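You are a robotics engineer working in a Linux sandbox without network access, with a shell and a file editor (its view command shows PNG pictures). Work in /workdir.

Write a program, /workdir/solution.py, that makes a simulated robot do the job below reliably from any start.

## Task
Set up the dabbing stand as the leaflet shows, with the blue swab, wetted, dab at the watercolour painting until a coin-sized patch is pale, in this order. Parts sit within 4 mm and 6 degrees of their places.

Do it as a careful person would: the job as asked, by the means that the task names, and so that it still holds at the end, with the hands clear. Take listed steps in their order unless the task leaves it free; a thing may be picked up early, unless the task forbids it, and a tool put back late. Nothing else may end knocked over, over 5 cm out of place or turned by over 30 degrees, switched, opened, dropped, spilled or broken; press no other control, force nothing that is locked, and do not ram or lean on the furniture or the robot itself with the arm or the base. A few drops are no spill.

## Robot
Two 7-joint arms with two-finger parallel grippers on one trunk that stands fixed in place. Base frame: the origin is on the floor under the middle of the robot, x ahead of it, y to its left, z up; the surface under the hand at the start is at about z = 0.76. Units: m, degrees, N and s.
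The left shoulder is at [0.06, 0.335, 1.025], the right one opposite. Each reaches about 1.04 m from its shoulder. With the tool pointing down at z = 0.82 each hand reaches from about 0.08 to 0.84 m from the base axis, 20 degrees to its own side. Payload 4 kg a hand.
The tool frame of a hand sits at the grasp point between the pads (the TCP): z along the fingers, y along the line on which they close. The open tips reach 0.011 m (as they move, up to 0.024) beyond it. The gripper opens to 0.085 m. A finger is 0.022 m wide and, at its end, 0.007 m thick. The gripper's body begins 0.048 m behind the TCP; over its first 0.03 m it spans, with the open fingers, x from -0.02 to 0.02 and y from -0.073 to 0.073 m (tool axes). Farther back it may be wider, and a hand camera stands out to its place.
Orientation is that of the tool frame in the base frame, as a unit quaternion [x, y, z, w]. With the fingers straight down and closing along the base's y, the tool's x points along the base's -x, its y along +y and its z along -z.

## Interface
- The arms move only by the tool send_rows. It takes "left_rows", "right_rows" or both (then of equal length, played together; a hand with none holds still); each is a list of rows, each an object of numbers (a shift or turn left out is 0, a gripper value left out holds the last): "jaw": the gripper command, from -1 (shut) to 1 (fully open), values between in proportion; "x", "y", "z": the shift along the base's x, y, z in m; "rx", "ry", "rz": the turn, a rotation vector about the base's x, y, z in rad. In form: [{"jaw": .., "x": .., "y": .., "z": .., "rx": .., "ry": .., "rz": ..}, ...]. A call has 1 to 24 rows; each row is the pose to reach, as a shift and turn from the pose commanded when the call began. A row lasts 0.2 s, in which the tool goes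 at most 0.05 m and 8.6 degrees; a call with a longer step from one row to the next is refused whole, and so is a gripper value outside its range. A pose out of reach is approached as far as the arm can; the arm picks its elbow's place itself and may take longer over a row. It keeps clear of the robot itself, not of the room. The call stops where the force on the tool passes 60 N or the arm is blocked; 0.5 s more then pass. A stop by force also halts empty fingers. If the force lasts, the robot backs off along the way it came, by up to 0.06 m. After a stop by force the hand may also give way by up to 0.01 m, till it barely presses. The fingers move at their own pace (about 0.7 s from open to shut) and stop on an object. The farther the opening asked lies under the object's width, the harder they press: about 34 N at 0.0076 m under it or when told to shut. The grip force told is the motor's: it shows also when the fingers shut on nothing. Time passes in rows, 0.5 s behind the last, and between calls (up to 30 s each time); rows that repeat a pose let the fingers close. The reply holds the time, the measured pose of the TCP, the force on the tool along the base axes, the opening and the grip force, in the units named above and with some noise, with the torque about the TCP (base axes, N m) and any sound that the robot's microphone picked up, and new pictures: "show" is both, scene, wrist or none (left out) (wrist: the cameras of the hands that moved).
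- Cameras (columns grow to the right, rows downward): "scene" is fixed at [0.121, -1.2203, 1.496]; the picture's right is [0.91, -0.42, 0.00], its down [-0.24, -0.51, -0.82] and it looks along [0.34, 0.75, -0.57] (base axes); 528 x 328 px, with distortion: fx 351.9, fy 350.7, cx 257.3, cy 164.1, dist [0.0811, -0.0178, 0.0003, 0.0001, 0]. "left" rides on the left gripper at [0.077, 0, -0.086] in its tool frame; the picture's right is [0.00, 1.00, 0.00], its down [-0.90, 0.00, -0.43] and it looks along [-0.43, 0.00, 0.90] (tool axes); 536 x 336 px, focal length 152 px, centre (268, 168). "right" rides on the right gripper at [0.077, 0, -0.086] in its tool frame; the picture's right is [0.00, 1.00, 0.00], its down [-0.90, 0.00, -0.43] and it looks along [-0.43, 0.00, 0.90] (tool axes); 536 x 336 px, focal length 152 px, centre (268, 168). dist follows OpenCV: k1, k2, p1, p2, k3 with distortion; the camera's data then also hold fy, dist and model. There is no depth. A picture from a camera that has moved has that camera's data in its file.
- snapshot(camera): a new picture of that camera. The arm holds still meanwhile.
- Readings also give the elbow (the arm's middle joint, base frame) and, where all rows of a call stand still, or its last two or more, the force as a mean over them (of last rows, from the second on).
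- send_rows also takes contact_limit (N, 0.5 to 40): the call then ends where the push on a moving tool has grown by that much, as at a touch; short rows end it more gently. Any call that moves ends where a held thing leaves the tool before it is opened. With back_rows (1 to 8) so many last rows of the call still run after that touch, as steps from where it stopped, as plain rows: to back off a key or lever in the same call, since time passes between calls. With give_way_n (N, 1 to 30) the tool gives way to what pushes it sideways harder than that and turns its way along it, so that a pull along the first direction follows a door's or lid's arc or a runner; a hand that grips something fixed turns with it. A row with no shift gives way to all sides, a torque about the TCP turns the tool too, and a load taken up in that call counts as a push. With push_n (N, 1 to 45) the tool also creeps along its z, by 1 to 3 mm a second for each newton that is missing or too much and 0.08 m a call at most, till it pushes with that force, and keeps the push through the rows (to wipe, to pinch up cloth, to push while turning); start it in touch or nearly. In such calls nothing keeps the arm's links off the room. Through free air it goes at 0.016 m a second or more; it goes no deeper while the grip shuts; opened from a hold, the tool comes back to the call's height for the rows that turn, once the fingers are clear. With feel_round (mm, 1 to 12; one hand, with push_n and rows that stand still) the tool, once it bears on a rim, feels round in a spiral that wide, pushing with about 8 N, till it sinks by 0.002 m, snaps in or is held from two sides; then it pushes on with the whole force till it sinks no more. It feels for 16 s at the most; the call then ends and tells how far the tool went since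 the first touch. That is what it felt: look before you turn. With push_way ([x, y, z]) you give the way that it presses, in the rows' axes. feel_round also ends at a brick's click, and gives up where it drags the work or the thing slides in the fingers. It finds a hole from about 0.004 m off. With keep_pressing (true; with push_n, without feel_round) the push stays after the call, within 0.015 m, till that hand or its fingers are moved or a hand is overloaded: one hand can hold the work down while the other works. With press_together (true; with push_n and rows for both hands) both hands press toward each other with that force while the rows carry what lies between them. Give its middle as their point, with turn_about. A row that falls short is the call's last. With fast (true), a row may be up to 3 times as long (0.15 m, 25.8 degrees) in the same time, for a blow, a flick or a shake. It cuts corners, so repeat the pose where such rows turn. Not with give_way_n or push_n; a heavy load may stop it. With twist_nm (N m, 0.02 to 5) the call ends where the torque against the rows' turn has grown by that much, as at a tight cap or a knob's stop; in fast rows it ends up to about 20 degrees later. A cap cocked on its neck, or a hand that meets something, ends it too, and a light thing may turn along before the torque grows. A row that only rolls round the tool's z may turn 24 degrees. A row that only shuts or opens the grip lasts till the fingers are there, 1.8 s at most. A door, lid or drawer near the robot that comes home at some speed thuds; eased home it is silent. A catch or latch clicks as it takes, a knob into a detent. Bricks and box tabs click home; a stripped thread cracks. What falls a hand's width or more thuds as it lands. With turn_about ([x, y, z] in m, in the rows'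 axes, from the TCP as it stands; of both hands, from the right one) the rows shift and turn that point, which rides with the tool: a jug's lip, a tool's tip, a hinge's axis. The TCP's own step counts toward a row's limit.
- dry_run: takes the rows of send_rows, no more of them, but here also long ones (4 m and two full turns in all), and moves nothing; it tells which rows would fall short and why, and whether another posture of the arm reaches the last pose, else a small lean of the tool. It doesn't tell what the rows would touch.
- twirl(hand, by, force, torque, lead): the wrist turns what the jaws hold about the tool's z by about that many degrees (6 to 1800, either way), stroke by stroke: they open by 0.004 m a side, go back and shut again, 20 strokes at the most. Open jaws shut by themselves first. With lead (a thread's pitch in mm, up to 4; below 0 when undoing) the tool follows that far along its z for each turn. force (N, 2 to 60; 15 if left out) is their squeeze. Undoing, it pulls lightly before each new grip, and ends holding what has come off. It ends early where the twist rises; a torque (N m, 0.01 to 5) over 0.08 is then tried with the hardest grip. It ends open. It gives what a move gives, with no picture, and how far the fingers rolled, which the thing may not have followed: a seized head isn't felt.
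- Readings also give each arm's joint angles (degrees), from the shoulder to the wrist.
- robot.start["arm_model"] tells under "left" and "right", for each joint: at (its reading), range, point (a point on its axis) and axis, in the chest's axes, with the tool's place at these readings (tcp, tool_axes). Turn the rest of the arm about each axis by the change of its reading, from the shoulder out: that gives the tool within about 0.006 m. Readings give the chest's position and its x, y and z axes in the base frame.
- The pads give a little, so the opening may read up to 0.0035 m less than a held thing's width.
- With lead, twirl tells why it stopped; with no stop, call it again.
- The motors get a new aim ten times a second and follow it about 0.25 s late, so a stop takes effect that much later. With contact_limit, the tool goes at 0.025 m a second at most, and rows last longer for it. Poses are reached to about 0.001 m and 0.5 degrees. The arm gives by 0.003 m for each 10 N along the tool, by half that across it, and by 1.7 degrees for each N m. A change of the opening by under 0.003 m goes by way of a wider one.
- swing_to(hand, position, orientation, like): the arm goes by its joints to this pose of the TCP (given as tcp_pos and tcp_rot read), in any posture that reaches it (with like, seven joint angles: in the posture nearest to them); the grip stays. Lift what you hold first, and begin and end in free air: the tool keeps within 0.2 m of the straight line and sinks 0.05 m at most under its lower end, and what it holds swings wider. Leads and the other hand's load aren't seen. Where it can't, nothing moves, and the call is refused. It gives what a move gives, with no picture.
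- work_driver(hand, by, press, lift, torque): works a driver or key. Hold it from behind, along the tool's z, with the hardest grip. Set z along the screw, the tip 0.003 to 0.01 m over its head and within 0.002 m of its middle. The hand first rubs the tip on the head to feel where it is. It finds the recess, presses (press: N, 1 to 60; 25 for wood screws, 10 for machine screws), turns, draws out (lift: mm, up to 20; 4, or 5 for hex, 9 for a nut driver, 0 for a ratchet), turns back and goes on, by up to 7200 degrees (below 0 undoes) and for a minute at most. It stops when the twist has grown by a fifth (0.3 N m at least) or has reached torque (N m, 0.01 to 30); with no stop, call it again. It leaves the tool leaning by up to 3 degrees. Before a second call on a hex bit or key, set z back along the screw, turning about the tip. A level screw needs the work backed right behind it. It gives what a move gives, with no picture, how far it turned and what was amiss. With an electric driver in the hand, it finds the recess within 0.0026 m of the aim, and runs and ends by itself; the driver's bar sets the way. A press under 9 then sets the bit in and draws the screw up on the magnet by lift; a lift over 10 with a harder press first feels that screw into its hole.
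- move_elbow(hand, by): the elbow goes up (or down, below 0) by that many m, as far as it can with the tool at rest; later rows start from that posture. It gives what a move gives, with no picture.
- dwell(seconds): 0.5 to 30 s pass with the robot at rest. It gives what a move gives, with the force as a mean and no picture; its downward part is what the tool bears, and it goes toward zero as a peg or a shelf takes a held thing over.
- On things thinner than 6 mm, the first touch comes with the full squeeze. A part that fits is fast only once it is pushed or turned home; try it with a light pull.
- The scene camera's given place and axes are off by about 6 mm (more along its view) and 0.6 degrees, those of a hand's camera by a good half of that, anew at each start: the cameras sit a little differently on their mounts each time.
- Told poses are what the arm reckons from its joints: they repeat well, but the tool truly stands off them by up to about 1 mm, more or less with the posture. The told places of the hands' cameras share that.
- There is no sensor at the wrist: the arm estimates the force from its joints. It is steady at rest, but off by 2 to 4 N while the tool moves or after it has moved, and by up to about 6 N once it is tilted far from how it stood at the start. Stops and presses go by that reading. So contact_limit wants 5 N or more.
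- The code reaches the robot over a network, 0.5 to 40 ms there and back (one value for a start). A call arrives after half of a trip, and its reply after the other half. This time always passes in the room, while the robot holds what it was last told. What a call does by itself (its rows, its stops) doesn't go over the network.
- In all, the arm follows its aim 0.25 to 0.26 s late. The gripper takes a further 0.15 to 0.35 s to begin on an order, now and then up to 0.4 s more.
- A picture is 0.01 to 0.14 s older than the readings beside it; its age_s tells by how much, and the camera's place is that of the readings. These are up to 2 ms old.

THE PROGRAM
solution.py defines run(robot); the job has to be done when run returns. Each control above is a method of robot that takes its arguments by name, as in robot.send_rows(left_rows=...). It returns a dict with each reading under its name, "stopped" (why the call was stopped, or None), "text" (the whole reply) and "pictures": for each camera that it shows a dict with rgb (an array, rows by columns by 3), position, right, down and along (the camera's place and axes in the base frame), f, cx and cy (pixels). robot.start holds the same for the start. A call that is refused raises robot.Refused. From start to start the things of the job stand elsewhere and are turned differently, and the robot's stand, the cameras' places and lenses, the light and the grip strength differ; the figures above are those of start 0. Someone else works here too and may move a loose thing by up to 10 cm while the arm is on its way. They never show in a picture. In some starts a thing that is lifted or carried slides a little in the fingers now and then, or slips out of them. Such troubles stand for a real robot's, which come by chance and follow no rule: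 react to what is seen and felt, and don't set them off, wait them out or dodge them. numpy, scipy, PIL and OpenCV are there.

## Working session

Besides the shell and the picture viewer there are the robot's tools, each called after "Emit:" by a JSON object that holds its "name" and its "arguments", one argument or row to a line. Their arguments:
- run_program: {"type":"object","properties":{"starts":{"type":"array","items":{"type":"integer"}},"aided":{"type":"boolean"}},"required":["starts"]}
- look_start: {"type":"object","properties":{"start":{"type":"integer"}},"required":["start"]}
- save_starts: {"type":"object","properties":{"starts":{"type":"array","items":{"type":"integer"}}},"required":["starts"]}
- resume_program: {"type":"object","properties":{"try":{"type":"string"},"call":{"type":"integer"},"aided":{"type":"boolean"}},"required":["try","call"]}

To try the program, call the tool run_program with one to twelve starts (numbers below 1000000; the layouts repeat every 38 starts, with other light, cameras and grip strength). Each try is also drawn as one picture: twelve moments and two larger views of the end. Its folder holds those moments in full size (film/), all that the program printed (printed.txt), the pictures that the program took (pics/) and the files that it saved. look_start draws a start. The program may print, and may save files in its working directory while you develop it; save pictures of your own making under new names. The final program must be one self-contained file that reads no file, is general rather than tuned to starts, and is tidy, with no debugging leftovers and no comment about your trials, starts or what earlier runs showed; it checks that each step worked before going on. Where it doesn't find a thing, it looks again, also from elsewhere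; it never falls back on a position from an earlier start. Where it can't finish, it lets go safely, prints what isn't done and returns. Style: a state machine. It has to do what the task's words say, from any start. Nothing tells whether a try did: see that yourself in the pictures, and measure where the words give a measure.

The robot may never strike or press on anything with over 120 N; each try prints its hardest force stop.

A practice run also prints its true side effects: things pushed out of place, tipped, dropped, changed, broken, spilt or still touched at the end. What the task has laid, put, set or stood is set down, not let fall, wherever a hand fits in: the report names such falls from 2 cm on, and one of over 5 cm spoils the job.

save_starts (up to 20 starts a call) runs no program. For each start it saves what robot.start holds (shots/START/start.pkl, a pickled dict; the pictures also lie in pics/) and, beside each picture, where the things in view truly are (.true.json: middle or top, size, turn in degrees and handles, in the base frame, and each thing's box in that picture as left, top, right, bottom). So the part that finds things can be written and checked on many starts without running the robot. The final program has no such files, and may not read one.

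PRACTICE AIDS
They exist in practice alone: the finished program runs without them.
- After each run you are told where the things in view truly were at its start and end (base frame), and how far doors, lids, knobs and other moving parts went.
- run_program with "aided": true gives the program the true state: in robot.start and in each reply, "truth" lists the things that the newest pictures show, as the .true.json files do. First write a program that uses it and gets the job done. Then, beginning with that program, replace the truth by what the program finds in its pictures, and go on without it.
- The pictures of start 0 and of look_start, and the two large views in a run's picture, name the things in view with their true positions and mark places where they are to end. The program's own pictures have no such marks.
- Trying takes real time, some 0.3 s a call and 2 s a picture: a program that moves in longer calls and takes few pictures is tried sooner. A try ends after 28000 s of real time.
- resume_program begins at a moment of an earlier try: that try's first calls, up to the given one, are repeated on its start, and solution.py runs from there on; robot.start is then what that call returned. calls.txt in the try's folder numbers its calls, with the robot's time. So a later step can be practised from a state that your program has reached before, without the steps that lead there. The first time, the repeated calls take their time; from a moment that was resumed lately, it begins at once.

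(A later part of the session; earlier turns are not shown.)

View /workdir/v/a.png

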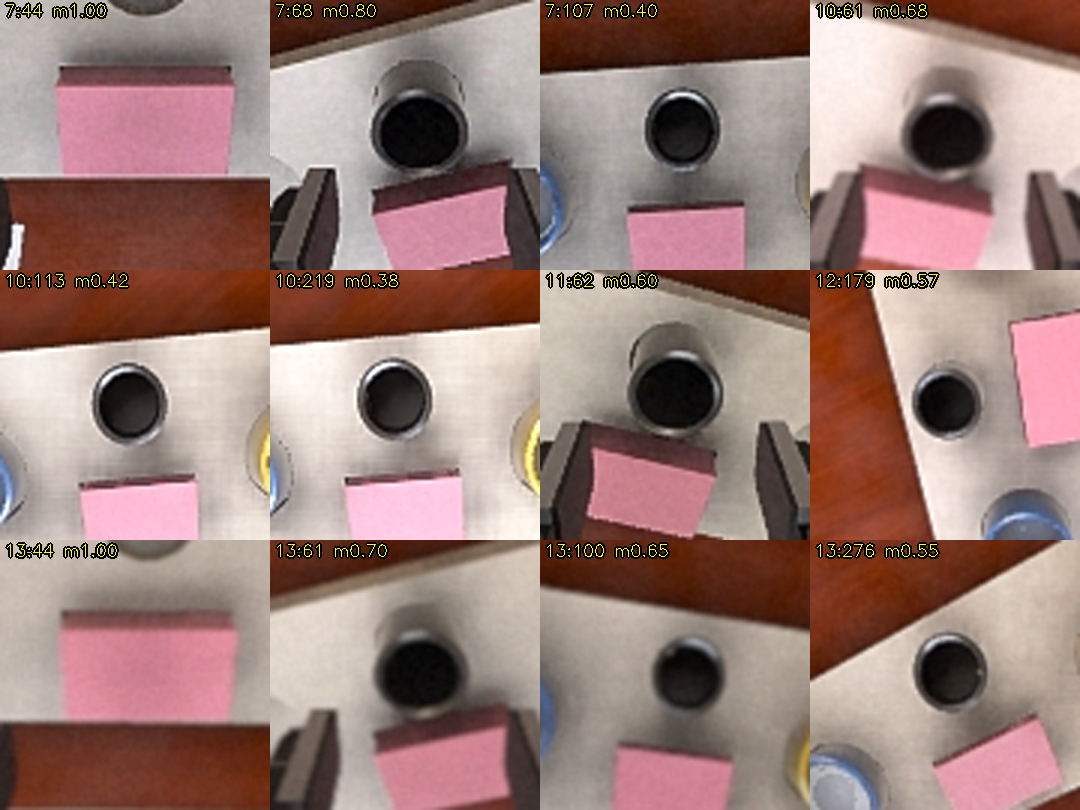

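```bash
cd /workdir/dev; wc -l vis.py motion.py job.py tail.py r.py; cat mk.sh; cat vis.py
```

```text
  395 vis.py
  171 motion.py
  626 job.py
   29 tail.py
   46 r.py
 1267 total
#!/bin/bash
# mk.sh final | dev [STOP_AT] [extra.py]
cd /workdir/dev
if [ "$1" = final ]; then cat vis.py motion.py job.py > ../solution.py
else cat vis.py motion.py job.py tail.py $3 > ../solution.py; [ -n "$2" ] && sed -i "s/^STOP_AT=None/STOP_AT='$2'/" ../solution.py; fi
python3 -c "import sys;sys.path.insert(0,'/workdir');sys.dont_write_bytecode=True;import solution" && echo built
"""Sets up the dabbing stand, then dabs a coin-sized patch of the painting pale with the wet blue swab."""
import copy
import math
from collections import Counter
from dataclasses import dataclass
from typing import Callable

import cv2
import numpy as np
from scipy.optimize import least_squares
from scipy.spatial.transform import Rotation

UP = np.array([0.0, 0.0, 1.0])
TABLE = 0.76


class Setback(Exception):
    """A step did not work out; the job decides anew what to do."""


# ---------------------------------------------------------------- geometry

def turn(vector):
    return Rotation.from_rotvec(vector).as_matrix()


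def about_z(degrees):
    cos, sin = math.cos(math.radians(degrees)), math.sin(math.radians(degrees))
    return np.array([[cos, -sin, 0.0], [sin, cos, 0.0], [0.0, 0.0, 1.0]])


def heading(degrees):
    return about_z(degrees)[:, 0]


def at_height(place, z):
    return np.array([place[0], place[1], z])


def apart(one, other):
    return math.hypot(one[0] - other[0], one[1] - other[1])


def wrapped(angle, period):
    return (angle + period / 2) % period - period / 2


def ramp(value, low, high):
    return np.clip((value - low) / (high - low), 0, 1)


def box_corners(xs, ys, zs):
    return np.array([(x, y, z) for x in xs for y in ys for z in zs])


def square(reach, cell):
    """A level grid of points round the origin, with x down its rows and y along them."""
    steps = np.arange(-round(reach / cell), round(reach / cell) + 1) * cell
    return np.stack(np.meshgrid(steps, steps, [0.0], indexing="ij"), -1)[:, :, 0]


def circle(radius, count, middle=(0, 0)):
    """Points of a level outline, each with its outward normal."""
    normals = np.array([heading(360 * k / count) for k in range(count)])
    return np.hstack([normals * radius + [*middle, 0], normals])


def rectangle(length, width, gap, middle=(0, 0)):
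    points = []
    for quarter in range(4):
        normal, along = heading(90 * quarter), heading(90 * quarter + 90)
        out, side = (width / 2, length / 2) if quarter % 2 else (length / 2, width / 2)
        for share in np.linspace(-1, 1, round(2 * side / gap)):
            points.append(np.r_[normal * out + along * share * (side - 0.003) + [*middle, 0], normal])
    return np.array(points)


def hole(outline):
    return outline * [1, 1, 1, -1, -1, -1]


def tip_reach(opening):
    """How far the fingertips reach beyond the TCP."""
    return 0.024 - 0.013 * (max(opening, 0.0) / 0.085) ** 2.5


# ---------------------------------------------------------------- what the things look like

def tints(rgb):
    """Red and blue against green, as log ratios."""
    logs = np.log(np.maximum(rgb, 0) + 0.02)
    return logs[..., 0] - logs[..., 1], logs[..., 2] - logs[..., 1]


def saturation(rgb):
    return 1 - rgb.min(-1) / np.maximum(rgb.max(-1), 0.02)


def pink(rgb):
    warm, cool = tints(rgb)
    return ramp(warm, 0.1, 0.28) * ramp(warm, 0.7, 0.55) * ramp(cool, -0.05, 0.05) * ramp(rgb[..., 0], 0.3, 0.55)


def black(rgb):
    return ramp(rgb.max(-1), 0.32, 0.12)


def yellow(rgb):
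    warm, cool = tints(rgb)
    return ramp(warm, 0.55, 0.3) * ramp(cool, -0.2, -0.5) * ramp(rgb[..., 1], 0.15, 0.4)


def blue(rgb):
    warm, cool = tints(rgb)
    return ramp(cool - warm, 0.1, 0.6) * ramp(rgb[..., 2], 0.1, 0.35)


def stone(rgb):
    return ramp(abs(tints(rgb)[0]), 0.45, 0.2) * np.minimum(rgb[..., 1] + 0.1, 1)


def painted(rgb):
    return ramp(saturation(rgb), 0.2, 0.4) * ramp(rgb.max(-1), 0.6, 0.75)


@dataclass(frozen=True, eq=False)
class Thing:
    """A thing, known by its top face. Its pose is that face's middle and turn: x, y, z, degrees."""
    name: str
    size: tuple
    colour: Callable            # from 0 to 1: how much a pixel looks like the thing
    least_score: float
    tone: tuple = None          # a mix of red, green and blue that falls along the outline's normals
    outline: np.ndarray = None
    shape: str = "box"          # as its colour shows from above: box, disc or ring
    grip_depth: float = 0.0

    @property
    def height(self):
        return self.size[2]

    @property
    def is_round(self):
        return self.shape != "box"

    def bulk(self, pose):
        """Points whose hull holds the thing."""
        if self.is_round:
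            rim = circle(self.size[0] / 2, 12)[:, :3]
            points = np.vstack([rim, rim - UP * self.height])
        else:
            points = box_corners((-0.5, 0.5), (-0.5, 0.5), (-1, 0)) * self.size
        return pose[:3] + points @ about_z(pose[3]).T

    def beyond(self, local):
        """How far these points of the thing's own frame lie outside it, seen from above."""
        if self.is_round:
            return np.linalg.norm(local[..., :2], axis=-1) - self.size[0] / 2
        return np.maximum(abs(local[..., 0]) - self.size[0] / 2, abs(local[..., 1]) - self.size[1] / 2)

    def stencils(self, cell, yaw):
        """Where the thing's colour shows, then the halves of its surround, where it should not."""
        local = square(math.hypot(*self.size[:2]) / 2 + 0.02, cell) @ about_z(yaw)
        beyond = self.beyond(local)
        inside, around = beyond < -0.002, (beyond > 0.003) & (beyond < 0.015)
        if self.shape == "ring":
            inside, around = abs(beyond + 0.002) < 0.002, (around & (beyond < 0.009)) | (beyond < -0.009)
        halves = [around & (side * local[..., axis] > 0) for axis in (0, 1) for side in (-1, 1)]
        return np.float32([inside, *halves])


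BLOCK = Thing("pink block", (0.060, 0.036, 0.028), pink, 0.45, (1, -1.6, 1),
              rectangle(0.060, 0.036, 0.003), "box", 0.015)
POT = Thing("black pot", (0.034, 0.034, 0.040), black, 0.33, (0.4, 0.4, 0.4),
            hole(circle(0.014, 40)), "disc", 0.023)
YELLOW_CUP = Thing("yellow cup", (0.052, 0.052, 0.044), yellow, 0.3, (0.5, 0.6, -0.5),
                   hole(circle(0.023, 56)), "ring", 0.027)
BLUE_CUP = Thing("blue cup", (0.052, 0.052, 0.044), blue, 0.22, (-0.3, 0, 1),
                 hole(circle(0.023, 56)), "ring", 0.027)

# The leaflet's steps in their order, each with the part's recess in the stand's frame.
SEATS = {BLOCK: (0.0, 0.027), POT: (0.0, -0.028), YELLOW_CUP: (-0.085, 0.0), BLUE_CUP: (0.085, 0.0)}
SEAT_DEPTH = 0.012

STAND = Thing("stand", (0.244, 0.112, 0.024), stone, 0.35, (0, 0.5, 0.5), np.vstack([
    rectangle(0.244, 0.112, 0.005),
    hole(rectangle(0.062, 0.038, 0.005, SEATS[BLOCK])),
    hole(circle(0.018, 22, SEATS[POT])),
    hole(circle(0.027, 32, SEATS[YELLOW_CUP])),
    hole(circle(0.027, 32, SEATS[BLUE_CUP]))]))
HOLDER = Thing("swab holder", (0.044, 0.044, 0.024), stone, 0.25, (0, 0.5, 0.5), rectangle(0.044, 0.044, 0.003))
SWAB = Thing("swab", (0.005, 0.005, 0.074), blue, 0.3)
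PAINTING = Thing("painting", (0.171, 0.122, 0.001), painted, 0.5)

HOLE_DEPTH = 0.018      # of the swab holder
SWAB_PIVOT = 0.0065     # a swab leans in that hole about the point this far over its foot


# ---------------------------------------------------------------- seeing

class View:
    """A hand camera's picture. The mount holds that camera's shift and turn from its told place."""

    def __init__(self, reply, hand, mount):
        picture = reply["pictures"][hand]
        self.told_place = np.array(picture["position"], float)
        self.told_axes = np.array([picture[axis] for axis in ("right", "down", "along")], float).T
        self.focal = picture["f"]
        self.middle = np.array([picture["cx"], picture["cy"]], float) - 0.5
        self.set_mount(mount)
        rgb = np.asarray(picture["rgb"], np.float32)
        self.free = np.ones(rgb.shape[:2], np.uint8)
        tool = Rotation.from_quat(reply[hand + "_tcp_rot"]).as_matrix()
        for piece in self.gripper_pieces(reply[hand + "_grip_width"]):
            self.hide(reply[hand + "_tcp_pos"] + piece @ tool.T, 1)
        self.rgb = rgb / np.clip(np.percentile(rgb[self.free > 0].max(-1), 92), 140, 255)

    @staticmethod
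    def gripper_pieces(opening):
        half, tip = opening / 2, tip_reach(opening)
        yield box_corners((-0.03, 0.018), (-0.04, 0.04), (-0.075, -0.052))
        for side in (-1, 1):
            yield box_corners((-0.011, 0.011), (side * half, side * (half + 0.008)), (tip - 0.04, tip))
            yield np.vstack([
                box_corners((-0.014, 0.014), (side * (half + 0.005), side * (half + 0.014)), (tip - 0.022,)),
                box_corners((-0.02, 0.02), (side * (half + 0.005), side * (half + 0.03)), (tip - 0.045,)),
                box_corners((-0.02, 0.02), (side * 0.012, side * (0.05 + half / 2)), (-0.075,))])

    def set_mount(self, mount):
        self.place = self.told_place + self.told_axes @ mount[:3]
        self.axes = self.told_axes @ turn(mount[3:])

    def project(self, points):
        local = (points - self.place) @ self.axes
        return self.middle + self.focal * local[..., :2] / np.maximum(local[..., 2:], 0.005)

    def hide(self, points, margin):
        hull = cv2.convexHull(np.clip(self.project(points), -4000, 4000).round().astype(np.int32))
        cv2.fillConvexPoly(self.free, hull, 0)
        cv2.polylines(self.free, [hull], True, 0, 2 * margin + 1)

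    def without(self, bulks):
        """The same view, less what these bodies cover."""
        view = copy.copy(self)
        view.free = self.free.copy()
        for points in bulks:
            view.hide(points, 2)
        return view

    @staticmethod
    def sample(image, pixels, how=cv2.INTER_LINEAR):
        pixels = pixels.astype(np.float32)
        return cv2.remap(image, pixels[..., 0], pixels[..., 1], how, borderValue=0)

    def colours(self, places):
        """The colours at a grid of places, and which of them are in sight."""
        pixels = self.project(places)
        return self.sample(self.rgb, pixels), self.sample(self.free, pixels, cv2.INTER_NEAREST) > 0


def search(view, thing, near, reach, foot=TABLE):
    """Up to three rough poses where the thing's colour and shape show, each after its score, best first."""
    cell, yaw_step = (0.006, 6) if thing.size[0] > 0.1 else (0.002, 15)
    places = at_height(near, foot + thing.height) + square(reach + thing.size[0], cell)
    rgb, seen = view.colours(places)
    seen = seen.astype(np.float32)
    colour = thing.colour(rgb).astype(np.float32) * seen
    yaws = [0] if thing.is_round else range(0, 90 if thing.size[0] == thing.size[1] else 180, yaw_step)
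    scores = []
    for yaw in yaws:
        means, in_sight = [], True
        for stencil, needed in zip(thing.stencils(cell, yaw), (0.7, 0.3, 0.3, 0.3, 0.3)):
            weight = cv2.filter2D(seen, -1, stencil, borderType=cv2.BORDER_CONSTANT)
            means.append(cv2.filter2D(colour, -1, stencil, borderType=cv2.BORDER_CONSTANT) / np.maximum(weight, 1))
            in_sight = in_sight & (weight > needed * stencil.sum())
        scores.append((means[0] - np.max(means[1:], 0)) * in_sight)
    best = np.max(scores, 0) * (np.linalg.norm(places[..., :2] - near[:2], axis=-1) <= reach)
    found = []
    while len(found) < 3 and best.max() > thing.least_score:
        peak = np.unravel_index(best.argmax(), best.shape)
        found.append((float(best[peak]), np.r_[places[peak], yaws[int(np.argmax([s[peak] for s in scores]))]]))
        best = best * (np.linalg.norm(places - places[peak], axis=-1) > thing.size[0])
    return found


def placed(points, pose):
    return points @ about_z(pose[3]).T + pose[:3]


def edges(view, thing, pose, reach):
    """For each point of the thing's outline: the edge next to it, its normal, and whether it is sharp and in sight."""
    points, outward = thing.outline[:, :3], thing.outline[:, 3:]
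    pixels = view.project(placed(points, pose))
    tangents = view.project(placed(points + 1e-4 * np.cross(UP, outward), pose)) - pixels
    normals = tangents[:, ::-1] * [-1, 1] / np.maximum(np.linalg.norm(tangents, axis=1, keepdims=True), 1e-9)
    steps = np.arange(-reach - 0.75, reach + 0.76, 0.25)
    probes = pixels[:, None] + steps[None, :, None] * normals[:, None]
    tone = view.sample(view.rgb @ np.float32(thing.tone), probes, cv2.INTER_CUBIC)
    clear = view.sample(view.free, probes, cv2.INTER_NEAREST) > 0
    fall = (tone[:, :-4] - tone[:, 4:]) * (clear[:, :-4] & clear[:, 4:])
    peak, each = fall[:, 1:-1].argmax(1) + 1, np.arange(len(pixels))
    before, top, after = fall[each, peak - 1], fall[each, peak], fall[each, peak + 1]
    shift = steps[peak + 2] + 0.125 * (before - after) / np.minimum(before - 2 * top + after, -1e-6)
    visible = clear[:, abs(steps) <= 1.5].all(1)
    sharp = visible & (top > 0.02) & (top >= before) & (top >= after)
    return pixels + shift[:, None] * normals, normals, sharp, visible


@dataclass
class Fit:
    pose: np.ndarray
    mount: np.ndarray
    match: float        # the share of the outline in sight that lies on an edge, in the worst view
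    visible: float

    @property
    def good(self):
        return self.match > 0.6 and self.visible > 0.2


def fit(views, thing, pose, leeway, reaches=(6, 3, 1.5), mount=None):
    """Lays the thing's outline on the edges in the views.

    leeway: how far the pose may be off across, in height and in turn. reaches: how many pixels away
    edges are sought, round by round. Given a mount, it fits that too.
    """
    across, height, yaw = leeway
    start = np.r_[pose, 0.0, np.zeros(6) if mount is None else mount]
    spread = np.r_[across, across, height, 0 if thing.is_round else yaw, 0.5,
                   np.repeat([0.008, 0.015], 3) * (mount is not None)]
    free, guess = spread > 0, np.zeros(np.count_nonzero(spread))

    def unpack(unknowns):
        """The pose, the pixels by which blur shifts the edges, and the mount."""
        values = start.copy()
        values[free] += unknowns * spread[free]
        for each in views if mount is not None else ():
            each.set_mount(values[5:])
        return values

    def misses(unknowns):
        values = unpack(unknowns)
        points = placed(thing.outline[:, :3], values)
        return [(((each.project(points) - pixels) * normals).sum(1) + values[4])[sharp]
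                for each, (pixels, normals, sharp, _) in zip(views, found)]

    for reach in reaches:
        found = [edges(view, thing, unpack(guess), reach) for view in views]
        guess = least_squares(lambda unknowns: np.concatenate([*misses(unknowns), 0.4 * unknowns]), guess,
                              loss="cauchy", f_scale=max(0.3, reach / 5), max_nfev=25).x
    result = unpack(guess)
    found = [edges(view, thing, result, 3) for view in views]
    in_sight = [each[3] for each in found]
    match = min(np.sum(abs(miss) < 0.9) / max(seen.sum(), 1) for miss, seen in zip(misses(guess), in_sight))
    return Fit(result[:4], result[5:], float(match), float(min(seen.mean() for seen in in_sight)))


def rim_pattern(view, thing, pose):
    """How the tone changes across the thing's outline, as a vector of length 1."""
    steps = np.arange(-0.0045, 0.0046, 0.0005)[:, None]
    rgb, seen = view.colours(placed(thing.outline[:, None, :3] + steps * thing.outline[:, None, 3:], pose))
    tone = rgb @ np.float32(thing.tone)
    change = np.tanh((tone[:, 2:] - tone[:, :-2]) / 0.1) * (seen[:, 2:] & seen[:, :-2])
    return change.ravel() / max(np.linalg.norm(change), 1e-6)


def stick_shows(view, feet, axes):
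    """For each swab with such a foot and axis: how well a thin blue line shows where its stick would be."""
    points = feet[:, None] + np.linspace(0.021, 0.056, 15)[:, None] * axes[:, None]
    pixels = view.project(points)
    along = pixels[:, -1:] - pixels[:, :1]
    gap = np.maximum(0.004 * view.focal / np.linalg.norm(points - view.place, axis=-1, keepdims=True), 2.5)
    across = gap * along[..., ::-1] * [-1, 1] / np.maximum(np.linalg.norm(along, axis=-1, keepdims=True), 1e-6)
    tone = view.rgb @ np.float32([-1, 0, 0.6])
    beside = np.maximum(view.sample(tone, pixels + across), view.sample(tone, pixels - across))
    seen = view.sample(view.free, pixels, cv2.INTER_NEAREST)
    return (np.tanh((view.sample(tone, pixels) - beside) / 0.25) * seen).mean(1)


def standing_swab(views, pivot):
    """The axis of the swab that stands or leans in the hole round this point; None if none shows."""
    axes = (UP + square(0.26, 0.0125)).reshape(-1, 3)
    axes /= np.linalg.norm(axes, axis=1, keepdims=True)
    shows = np.array([stick_shows(view, pivot - SWAB_PIVOT * axes, axes) for view in views])
    best = shows.sum(0).argmax()
    return axes[best] if shows[:, best].mean() > 0.2 else None


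def pigment(view, places):
    """How strong the paint is at these places, against the white of the paper."""
    rgb, seen = view.colours(places)
    white = rgb.min(-1) >= np.percentile(rgb.min(-1)[seen], 93)
    return cv2.GaussianBlur(saturation(rgb / rgb[white & seen].mean(0)) * seen, (0, 0), 1)
```

```bash
cd /workdir/dev; cat motion.py
```

```text
# ---------------------------------------------------------------- moving

WRIST = 0.31            # from the TCP back to the wrist
FREE_HEIGHT = 0.95      # from here up, the hand passes over everything in the work area
HOME_POSTURE = [-35, 32, -85, 90, 32, 90, 130]      # elbow out, every joint far from its ends


def pointing(yaw, tilt=0.0):
    """Tool axes with the fingers down, turned by yaw, and their tips swung forward by tilt."""
    return about_z(yaw) @ turn([0, -math.radians(tilt), 0]) @ np.diag([-1.0, 1.0, -1.0])


@dataclass(frozen=True)
class Stance:
    """A pose of the tool. The yaw is not wrapped, so that it tells which way round the wrist goes."""
    place: np.ndarray
    yaw: float
    tilt: float = 0.0

    @property
    def axes(self):
        return pointing(self.yaw, self.tilt)

    @property
    def wrist(self):
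        return self.place - WRIST * self.axes[:, 2]

    def shifted(self, by):
        return Stance(self.place + by, self.yaw, self.tilt)

    def at(self, z):
        return Stance(at_height(self.place, z), self.yaw, self.tilt)

    def backed(self, by):
        return self.shifted(-by * self.axes[:, 2])


def way(start, goals, step=0.048, turn_step=7.0):
    """Stances a row apart on straight lines through the goals, with soft starts and stops."""
    stances = []
    for goal in goals:
        origin = np.r_[start.place, start.yaw, start.tilt]
        change = np.r_[goal.place, goal.yaw, goal.tilt] - origin
        length = max(np.linalg.norm(change[:3]) / step, np.linalg.norm(change[3:]) / turn_step)
        speeds = np.ones(1) if length < 0.25 else np.r_[0.25, 0.7, np.ones(math.ceil(max(length - 1.9, 0))), 0.7, 0.25]
        for values in origin + np.cumsum(speeds / speeds.sum())[:, None] * change:
            stances.append(Stance(values[:3], values[3], values[4]))
        start = goal
    return stances


class Arm:
    def __init__(self, robot, hand):
        self.robot, self.hand = robot, hand
        self.side = 1 if hand == "left" else -1
        self.shoulder = np.array([0.06, 0.335 * self.side, 1.025])
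        self.home = Stance(np.array([0.40, 0.22 * self.side, 1.10]), 0.0)
        self.parked = Stance(np.array([0.33, 0.58 * self.side, 1.02]), 70.0 * self.side)
        self.mount = np.zeros(6)
        self.read(robot.start)
        self.adopt(0.0)

    def read(self, reply):
        self.reply = reply
        self.tcp = np.array(reply[self.hand + "_tcp_pos"], float)
        self.tool = Rotation.from_quat(reply[self.hand + "_tcp_rot"]).as_matrix()
        self.opening = reply[self.hand + "_grip_width"]

    def adopt(self, rough_yaw):
        """Takes the measured pose for the commanded one."""
        yaw = rough_yaw + wrapped(math.degrees(math.atan2(-self.tool[0, 1], self.tool[1, 1])) - rough_yaw, 360)
        tilt = math.degrees(math.atan2(self.tool[:, 2] @ heading(yaw), -self.tool[2, 2]))
        self.aim, self.aim_axes = Stance(self.tcp.copy(), yaw, tilt), self.tool.copy()

    @property
    def lag(self):
        """By how much the tool stays behind its aim."""
        return self.aim.place - self.tcp

    def view(self):
        """The picture that came with the last move, else a new one."""
        if self.hand not in self.reply["pictures"]:
            self.read(self.robot.snapshot(camera=self.hand))
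        return View(self.reply, self.hand, self.mount)

    def yaw_at(self, place, twist):
        """The yaw that points away from the shoulder, turned by twist the way the wrist has room."""
        return math.degrees(math.atan2(place[1] - self.shoulder[1], place[0] - self.shoulder[0])) + self.side * twist

    def twist_of(self, stance):
        return self.side * (stance.yaw - self.yaw_at(stance.place, 0))

    def stretch(self, stance):
        return float(np.linalg.norm(stance.wrist - self.shoulder))

    def within_reach(self, stance):
        """The stance, drawn in toward the shoulder if it lies too far out."""
        out = stance.wrist - self.shoulder
        share = math.sqrt(max(0.71 ** 2 - out[2] ** 2, 0.0)) / math.hypot(*out[:2])
        return stance.shifted(at_height(out, 0) * min(share - 1, 0))

    def rows(self, stances, opening=None):
        rows = []
        for stance in stances:
            rotation = Rotation.from_matrix(stance.axes @ self.aim_axes.T).as_rotvec()
            values = map(float, np.r_[stance.place - self.aim.place, rotation])
            rows.append(dict(zip(("x", "y", "z", "rx", "ry", "rz"), values)))
            if opening is not None:
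                rows[-1]["jaw"] = float(np.clip(opening / 0.0425 - 1, -1, 1))
        return {self.hand + "_rows": rows}

    def can_pass(self, goals):
        stances, start = [], self.aim
        for goal in goals:
            stances += [Stance((start.place + goal.place) / 2, (start.yaw + goal.yaw) / 2,
                               (start.tilt + goal.tilt) / 2), goal]
            start = goal
        try:
            return "every row is in reach" in self.robot.dry_run(**self.rows(stances))["text"]
        except self.robot.Refused:
            return False

    def follow(self, stances, opening=None, look=False, **feel):
        """Plays the stances. A call that feels its way tells whether it got through; any other has to."""
        for first in range(0, len(stances), 24):
            batch, goal = stances[first:first + 24], stances[first:first + 24][-1]
            show = "wrist" if look and first + 24 >= len(stances) else "none"
            self.read(self.robot.send_rows(**self.rows(batch, opening), show=show, **feel))
            askew = Rotation.from_matrix(self.tool @ goal.axes.T).magnitude() > math.radians(3)
            if self.reply["stopped"] or askew or np.linalg.norm(self.tcp - goal.place) > 0.004 or "push_n" in feel:
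                self.adopt((self.aim.yaw + goal.yaw) / 2)
                if feel:
                    return False
                raise Setback(self.reply["stopped"] or f"the {self.hand} hand fell short")
            self.aim, self.aim_axes = goal, goal.axes
        return True

    def go(self, *goals, step=0.048, **options):
        return self.follow(way(self.aim, goals, step), **options)

    def look(self, *goals, step=0.048, **options):
        stances = way(self.aim, goals, step)
        self.follow(stances + [stances[-1] if stances else self.aim], look=True, **options)
        return self.view()

    def grip(self, opening, look=False):
        self.follow([self.aim] * 3, opening, look, contact_limit=40)

    def risen(self):
        return self.within_reach(self.aim.at(max(self.aim.place[2], FREE_HEIGHT)))

    def withdraw(self, goal):
        """Up and to the goal, as far as the present posture allows."""
        for stance in (self.aim.at(max(self.aim.place[2], TABLE + 0.13)), self.risen(), goal):
            try:
                if np.linalg.norm(stance.place - self.aim.place) > 0.002 or stance is goal:
                    self.go(stance)
            except Setback as trouble:
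                print(f"On the way out: {trouble}")

    def go_home(self):
        """Ends in the home posture, whichever way the joints were wound."""
        self.withdraw(self.home)
        self.read(self.robot.swing_to(hand=self.hand, position=self.home.place.tolist(), like=HOME_POSTURE,
                                      orientation=Rotation.from_matrix(self.home.axes).as_quat().tolist()))
        if np.linalg.norm(self.tcp - self.home.place) > 0.004:
            self.adopt(0.0)
            raise Setback(f"the {self.hand} hand did not get home")
        self.aim, self.aim_axes = self.home, self.home.axes
```

```bash
cd /workdir/dev; sed -n 1,420p job.py
```

```text
# ---------------------------------------------------------------- the job

CARRY_HEIGHT = TABLE + 0.075    # of the foot of what is carried: over the cups in the stand
FINGER_ROOM = 0.020             # by which the fingers open wider than a part

# Places to look from: x, y toward the arm's own side, z, yaw toward that side, tilt.
NEAR_LOOKOUTS = ((0.40, 0.22, 1.06, 0, 0), (0.46, 0.04, 1.06, 20, 0), (0.34, 0.42, 1.08, 45, 0))
FAR_LOOKOUTS = ((0.56, 0.20, 1.08, 0, 15), (0.56, 0.02, 1.06, 0, 15), (0.48, 0.42, 1.10, 30, 15))

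SWAB_TILT = 35.0        # the fingers slant across the swab, so that they hold its stick alone
SWAB_HOLD = np.array([-0.0114, 0.0, 0.0527])    # from its foot to the TCP, in the axes of the hand's heading
STICK = 0.0026          # its thickness
DAB_PITCH, PATCH_RADIUS = 0.00305, 0.0135
DAB_DEPTH, DAB_LIFT = 0.0005, 0.004
PALE = 0.45             # the share of the colour that has to be gone
COIN = 0.022            # the least width of the pale patch
MAP_CELL = 0.001


def dab_rounds():
    """Seven interleaved rounds of dabs that together cover the patch evenly, as offsets from its middle."""
    rounds = [[] for _ in range(7)]
    for i in range(-6, 7):
        for j in range(-6, 7):
            offset = DAB_PITCH * (i * heading(0) + j * heading(60))
            if np.linalg.norm(offset) < PATCH_RADIUS:
                rounds[(i + 3 * j) % 7].append(offset)
    return [short_tour(offsets, PATCH_RADIUS * heading(137 * k)) for k, offsets in enumerate(rounds)]


def short_tour(points, start):
    rest, tour = list(points), [start]
    while rest:
        tour.append(rest.pop(int(np.argmin([apart(point, tour[-1]) for point in rest]))))
    return tour[1:]


@dataclass
class Load:
    """What a hand holds."""
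    arm: Arm
    thing: Thing
    width: float
    taken: Stance           # where the hand closed on it
    offset: np.ndarray      # from the TCP to a part's top or the swab's foot, in the axes of the hand's heading
    yaw: float = 0.0        # the hand's yaw for setting it in
    pattern: np.ndarray = None      # how the camera saw it at first
    slide: float = 0.0

    @property
    def is_held(self):
        return abs(self.arm.opening - self.width) < min(0.0025, self.width / 2)

    @property
    def pose(self):
        yaw = self.arm.aim.yaw
        return np.r_[self.arm.tcp + self.reach(yaw), yaw + 90 * (self.width > self.thing.size[1])]

    def reach(self, yaw):
        return about_z(yaw) @ self.offset - self.slide * UP

    def stance_for(self, place, yaw):
        return Stance(place - self.reach(yaw), yaw, self.taken.tilt)

    def check(self):
        if not self.is_held:
            raise Setback(f"the {self.thing.name} is no longer held")

    def watch(self, view):
        """Notes how far a part has slid down in the fingers since they closed on it."""
        self.check()
        slides, pose = np.arange(-0.002, 0.02, 0.0005), self.pose
        likeness = [self.pattern @ rim_pattern(view, self.thing, pose + [0, 0, self.slide - each, 0])
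                    for each in slides]
        if max(likeness) > 0.3:
            self.slide = slides[np.argmax(likeness)]


class Job:
    """A state machine: each state does one step, checks it, and returns the next state."""

    def __init__(self, robot):
        self.robot = robot
        self.left, self.right = Arm(robot, "left"), Arm(robot, "right")
        self.arm = None         # the arm at work; the other one is parked
        self.ready = False
        self.where = {}
        self.mistaken = []
        self.calibrated = set()
        self.seated = []
        self.stand_checked = False
        self.load = None
        self.patch = self.patch_stance = self.patch_before = None
        self.rounds = dab_rounds()
        self.touch_ups = 0
        self.paper = TABLE + PAINTING.height
        self.swab_used = self.swab_out = self.pale = False
        self.setbacks = Counter()

    def run(self):
        state = self.get_ready
        while state:
            try:
                state = state()
            except (Setback, self.robot.Refused) as trouble:
                print(f"{state.__name__}: {trouble}")
                step = state.__name__, len(self.seated)
                self.setbacks[step] += 1
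                state = self.decide if self.setbacks[step] <= 5 else self.give_up

    # ---- shared steps

    def use(self, arm):
        """Parks the other arm and brings this one home."""
        if self.arm not in (None, arm):
            self.arm.withdraw(self.arm.parked)
        self.arm = arm
        arm.go_home()
        return arm

    def seat(self, part, stand=None):
        stand = self.where[STAND] if stand is None else stand
        return np.r_[placed(np.r_[SEATS[part], part.height - SEAT_DEPTH], stand), stand[3]]

    def look_for(self, thing, arms, lookouts):
        """Looks from one place after the other till the thing shows."""
        for k in range(len(lookouts)):
            x, y, z, yaw, tilt = lookouts[(k + sum(other is thing for other, _ in self.mistaken)) % len(lookouts)]
            for arm in arms:
                view = self.use(arm).look(Stance(np.array([x, y * arm.side, z]), yaw * arm.side, tilt))
                self.note(view, [thing])
                if thing in self.where:
                    return
        self.mistaken.clear()
        raise Setback(f"the {thing.name} is nowhere to be seen")

    def note(self, view, things, scores=None):
        """Keeps the best sighting of each thing within reach of the hands."""
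        scores = {} if scores is None else scores
        for thing in things:
            for score, pose in search(view, thing, view.place + 0.1 * heading(0), 0.45):
                if thing is STAND:
                    result = self.fit_stand(view, pose, (0, 180))
                    score, pose = result.match * result.good, result.pose
                far = min(apart(pose, arm.shoulder) for arm in (self.left, self.right))
                known = any(other is thing and apart(pose, place) < 0.025 for other, place in self.mistaken)
                if score > scores.get(thing, 0) and pose[0] > 0.235 and far < (0.74 if thing in SEATS else 0.9) and not known:
                    scores[thing], self.where[thing] = score, pose

    def forget(self, thing):
        self.mistaken.append((thing, self.where.pop(thing)))
        raise Setback(f"the {thing.name} isn't where it seemed to be")

    def fit_stand(self, view, pose, flips=(0,)):
        fits = []
        for flip in flips:
            guess = pose + [0, 0, 0, flip]
            clear = view.without(part.bulk(self.seat(part, guess)) for part in self.seated)
            fits.append(fit([clear], STAND, guess, (0.02, 0.003 * (self.arm not in self.calibrated), 8), (8, 4, 2, 1.5)))
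        return max(fits, key=lambda result: result.match)

    def watch_stand(self, view):
        """Measures the stand anew, also where it was moved; tells how far that is from where it was."""
        known = self.where[STAND]
        result = self.fit_stand(view, known)
        if result.match < 0.8:
            others = [self.fit_stand(view, pose, (0, 180)) for _, pose in search(view, STAND, known, 0.14)]
            result = max([result] + others, key=lambda each: each.match * each.good)
        if not result.good:
            raise Setback("the stand isn't where it was")
        self.where[STAND] = np.r_[result.pose[:2], TABLE + STAND.height, result.pose[3]]
        return apart(known, result.pose)

    def sits(self, view, part):
        seat = self.seat(part)
        result = fit([view], part, seat, (0.01, 0.0003, 10), (4, 2, 1.5))
        square_on = part.is_round or abs(wrapped(result.pose[3] - seat[3], 180)) < 4
        return result.good and apart(result.pose, seat) < 0.003 and square_on

    # ---- states: getting ready

    def decide(self):
        load = self.load
        if load:
            load.arm.follow([load.arm.aim], contact_limit=40)
            if not load.is_held:
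                print(f"The {load.thing.name} has left the fingers.")
                self.where[load.thing] = np.r_[at_height(load.pose, TABLE + load.thing.height), load.pose[3]]
                self.load = None
        if not self.ready:
            return self.get_ready
        if self.load and self.load.thing in SEATS:
            return self.seat_part
        if len(self.calibrated) < 2:
            return self.calibrate
        if len(self.seated) < len(SEATS):
            return self.return_swab if self.load else self.pick_part
        if not self.stand_checked:
            return self.check_stand
        if self.patch is None:
            return self.choose_patch
        if self.rounds:
            return self.wet_swab if self.load else self.take_swab
        if not self.pale and self.touch_ups <= 3:
            return self.check_patch
        return self.return_swab if self.load else self.finish

    def get_ready(self):
        scores = {}
        for arm in (self.left, self.right):
            arm.withdraw(arm.home)
        for arm in (self.left, self.right):
            self.use(arm)
            self.note(arm.look(arm.home.at(1.06), opening=0.085), [STAND, *SEATS], scores)
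        self.ready = True
        return self.decide

    def calibrate(self):
        """Finds how a hand's camera truly sits, from views of the stand with the hand turned round."""
        arm = self.left if self.right in self.calibrated else self.right
        if STAND not in self.where:
            self.look_for(STAND, (self.right, self.left), NEAR_LOOKOUTS)
        self.use(arm)
        views = []
        for twist, height, along in ((15, 0.20, 0), (15, 0.115, 0.07), (15, 0.115, -0.07), (100, 0.14, 0),
                                     (180, 0.115, 0)):
            place = at_height(placed(along * heading(0), self.where[STAND]), TABLE + height)
            views.append(arm.look(arm.within_reach(Stance(place, arm.yaw_at(place, twist)))))
            if len(views) == 1:
                try:
                    self.watch_stand(views[0])
                except Setback:
                    self.forget(STAND)
        result = fit(views, STAND, self.where[STAND], (0.02, 0, 8), (12, 6, 3, 1.5), arm.mount)
        if result.match < 0.8:
            raise Setback("the views of the stand don't agree")
        arm.mount = result.mount
        self.where[STAND] = np.r_[result.pose[:2], TABLE + STAND.height, result.pose[3]]
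        self.calibrated.add(arm)
        return self.decide

    # ---- states: setting up the stand

    def crowding(self, stance, width, neighbours):
        """By how much the open fingers come too near the neighbours."""
        half, tip = (width + FINGER_ROOM) / 2, tip_reach(width)
        points = np.vstack([box_corners((-x, 0, x), (-half - y, half + y), (tip - z,)) for x, y, z in
                            ((0.011, 0, 0), (0.011, 0.008, 0), (0.014, 0.015, 0.02), (0.02, 0.028, 0.04))])
        points = stance.place + points @ stance.axes.T
        gaps = [0.012]
        for thing, pose in neighbours:
            beside = thing.beyond((points - pose[:3]) @ about_z(pose[3]))
            gaps.append(np.maximum(beside, 3 * (points[:, 2] - pose[2])).min())
        return 0.012 - min(gaps)

    def grasp_stance(self, part, pose, yaw, tilt):
        quarters = 0 if part.is_round else round((yaw - pose[3]) / 90)
        width = part.size[0 if quarters % 2 else 1]
        tips = pose[:3] - UP * (part.grip_depth - 0.011 * abs(math.sin(math.radians(tilt))))
        return Stance(tips, yaw, tilt).backed(tip_reach(width)), width

    def plan_grasp(self, arm, part, pose):
        """The yaw to take the part with, the yaw to set it in with, and the hand's tilt."""
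        seat = self.seat(part)
        seated = [(other, self.seat(other)) for other in self.seated]
        loose = [(other, self.where[other]) for other in (STAND, *SEATS)
                 if other in self.where and other is not part and other not in self.seated]

        def choices(target, tilt, neighbours):
            for yaw in target[3] + np.arange(-720, 721, 15 if part.is_round else 90):
                stance, width = self.grasp_stance(part, target, yaw, tilt)
                if 5 <= arm.twist_of(stance) <= 230 and 0.246 < arm.stretch(stance) < 0.725:
                    camera = stance.place + 0.077 * stance.axes[:, 0]
                    yield stance, width, (abs(arm.twist_of(stance) - 50) / 2 + 2000 * max(0.23 - camera[0], 0)
                                          + 15000 * self.crowding(stance, width, neighbours))

        options = []
        for tilt in (0.0, -12.0):
            puts = list(choices(seat, tilt, seated))
            for take, width, cost in choices(pose, tilt, loose + seated):
                fitting = [(cost + more + abs(put.yaw - take.yaw) / 4 + 10 * abs(tilt) + 600 * width, take, put)
                           for put, same, more in puts if same == width]
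                options += sorted(fitting, key=lambda option: option[0])[:2]
        for _, take, put in sorted(options, key=lambda option: option[0])[:30]:
            carry = take.place[2] + CARRY_HEIGHT - (pose[2] - part.height)
            if arm.can_pass([take.shifted(0.06 * UP), take, take.at(carry), put.at(carry), put, put.at(carry)]):
                return take.yaw, put.yaw, take.tilt
        raise Setback(f"the {arm.hand} arm finds no way to take the {part.name} to its recess")

    def pick_part(self):
        part = next(each for each in SEATS if each not in self.seated)
        if part not in self.where:
            self.look_for(part, (self.right, self.left), NEAR_LOOKOUTS)
        pose, seat = self.where[part], self.seat(part)
        arms = sorted((self.right, self.left), key=lambda each: max(apart(pose, each.shoulder),
                                                                    apart(seat, each.shoulder)))
        other_arm = self.setbacks["pick_part", len(self.seated)] >= 4 and apart(pose, arms[1].shoulder) < 0.72
        arm = self.use(arms[other_arm])
        for _ in range(4):
            yaw = arm.yaw_at(pose, 35)
            above = arm.look(arm.within_reach(Stance(at_height(pose, TABLE + 0.17) + 0.04 * heading(yaw), yaw)))
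            pose = self.sight_part(above, part, pose)
            take_yaw, put_yaw, tilt = self.plan_grasp(arm, part, pose)
            take, width = self.grasp_stance(part, pose, take_yaw, tilt)
            close = arm.look(take.at(pose[2] + 0.05), opening=width + FINGER_ROOM)
            result = fit([above, close], part, pose, (0.02, 0.006, 8))
            if not result.good:
                continue
            pose = self.where[part] = result.pose
            take_yaw += 0 if part.is_round else wrapped(pose[3] - take_yaw, 90)
            take, width = self.grasp_stance(part, pose, take_yaw, tilt)
            if self.close_on(arm, part, pose, take, width):
                self.load.yaw = put_yaw
                return self.seat_part
        raise Setback(f"the {part.name} could not be taken")

    def sight_part(self, view, part, rough):
        """The part's pose from above; notes where its neighbours stand too."""
        for other in SEATS:
            if other is not part and other not in self.seated:
                for _, pose in search(view, other, rough, 0.13)[:1]:
                    self.where[other] = fit([view], other, pose, (0.02, 0.003, 15)).pose
        for _, pose in search(view, part, rough, 0.13):
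            result = fit([view], part, pose, (0.02, 0.003, 15))
            if result.good:
                self.where[part] = result.pose
                return result.pose
        return self.forget(part)

    def close_on(self, arm, part, pose, take, width):
        """Comes down round the part and takes it, if it still stands there; else rises again."""
        arm.go(take.at(pose[2] + tip_reach(width) + 0.006))
        if arm.go(take.shifted(arm.lag), step=0.005, contact_limit=10, look=True):
            result = fit([arm.view()], part, pose, (0.01, 0.0003, 8), (5, 3, 1.5))
            if result.match > 0.5 and apart(result.pose, pose) < 0.003:
                arm.grip(0.0, look=True)
                offset = (pose[:3] - arm.tcp) @ about_z(take.yaw) * [1, 0, 1]
                load = Load(arm, part, width, arm.aim, offset)
                if load.is_held:
                    self.load, load.pattern = load, rim_pattern(arm.view(), part, load.pose)
                    return True
                arm.grip(width + FINGER_ROOM)
        arm.go(take.at(pose[2] + 0.06))
        return False

    def seat_part(self):
        arm, load = self.arm, self.load
        part, top = load.thing, CARRY_HEIGHT + load.thing.height
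        arm.go(arm.aim.at(load.stance_for(top * UP, 0).place[2]), step=0.02)
        for _ in range(3):
            seat = self.seat(part)
            load.yaw += 0 if part.is_round else wrapped(seat[3] - load.yaw, 90)
            view = arm.look(load.stance_for(at_height(seat, top), load.yaw), step=0.035)
            load.watch(view)
            if self.watch_stand(view.without([part.bulk(load.pose)])) < 0.01:
                break
        seat = self.seat(part)
        load.yaw += 0 if part.is_round else wrapped(seat[3] - load.yaw, 90)
        self.lower_into(seat)
        arm.grip(load.width + 0.012)
        self.load, self.where[part] = None, seat
        view = arm.look(arm.aim.at(seat[2] + 0.055), step=0.025)
        self.watch_stand(view.without([part.bulk(seat)]))
        if not self.sits(view, part):
            raise Setback(f"the {part.name} doesn't sit in its recess")
        self.seated.append(part)
        print(f"The {part.name} sits in its recess.")
        return self.decide

    def lower_into(self, seat):
        """Lowers the part till it bears; if it bears on the rim, feels round for the recess."""
        arm, load = self.arm, self.load
        goal = load.stance_for(seat[:3], load.yaw)
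        arm.go(goal.shifted(0.05 * UP))
        if arm.go(goal.shifted((SEAT_DEPTH + 0.008) * UP), step=0.005, contact_limit=8, look=True):
            load.watch(arm.view())
            arm.go(goal.shifted(arm.lag - 0.004 * UP), step=0.003, contact_limit=7)
        load.check()
        on_rim = seat[2] + SEAT_DEPTH - 0.004
        if load.pose[2] > on_rim:
            load.watch(arm.look(contact_limit=40))
        if load.pose[2] > on_rim:
            arm.follow([arm.aim] * 3, push_n=10, feel_round=4)
            load.check()
        if load.pose[2] > on_rim:
            raise Setback(f"the {load.thing.name} doesn't go into its recess")

    def check_stand(self):
        """Looks whether every part still sits, and takes up again any that doesn't."""
        stand = self.where[STAND]
        arm = self.use(self.left if self.load else self.arm)
        for twist in (20, 110):
            yaw = arm.yaw_at(stand, twist)
            view = arm.look(arm.within_reach(Stance(at_height(stand, TABLE + 0.19) + 0.04 * heading(yaw), yaw)))
            self.watch_stand(view)
            astray = [part for part in self.seated if not self.sits(view, part)]
            if not astray:
                self.stand_checked = True
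                return self.decide
        self.seated = [part for part in self.seated if part not in astray]
        raise Setback("out of place: " + ", ".join(part.name for part in astray))

    # ---- states: dabbing

    def choose_patch(self):
        """Picks the stretch of the painting that is most evenly coloured and has nothing lying on it."""
        self.where.pop(PAINTING, None)
        self.look_for(PAINTING, (self.right,), FAR_LOOKOUTS)
        arm, painting = self.right, self.where[PAINTING]
        view = arm.look(arm.within_reach(Stance(at_height(painting, TABLE + 0.13), arm.yaw_at(painting, 20))))
        found = search(view, PAINTING, painting, 0.04)
        if not found:
            self.forget(PAINTING)
        painting = found[0][1]
        places = painting[:3] + square(0.11, MAP_CELL)
        disc = np.uint8(np.linalg.norm(square(PATCH_RADIUS + 0.007, MAP_CELL), axis=-1) < PATCH_RADIUS + 0.007)
        strength = pigment(view, places)
        merit = cv2.erode(strength, disc) + 0.3 * cv2.filter2D(strength, -1, disc / disc.sum())
        merit -= 8 * np.maximum(np.linalg.norm((places - self.left.shoulder)[..., :2], axis=-1) - 0.86, 0)
        merit[PAINTING.beyond((places - painting[:3]) @ about_z(painting[3])) > -0.025] = -np.inf
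```

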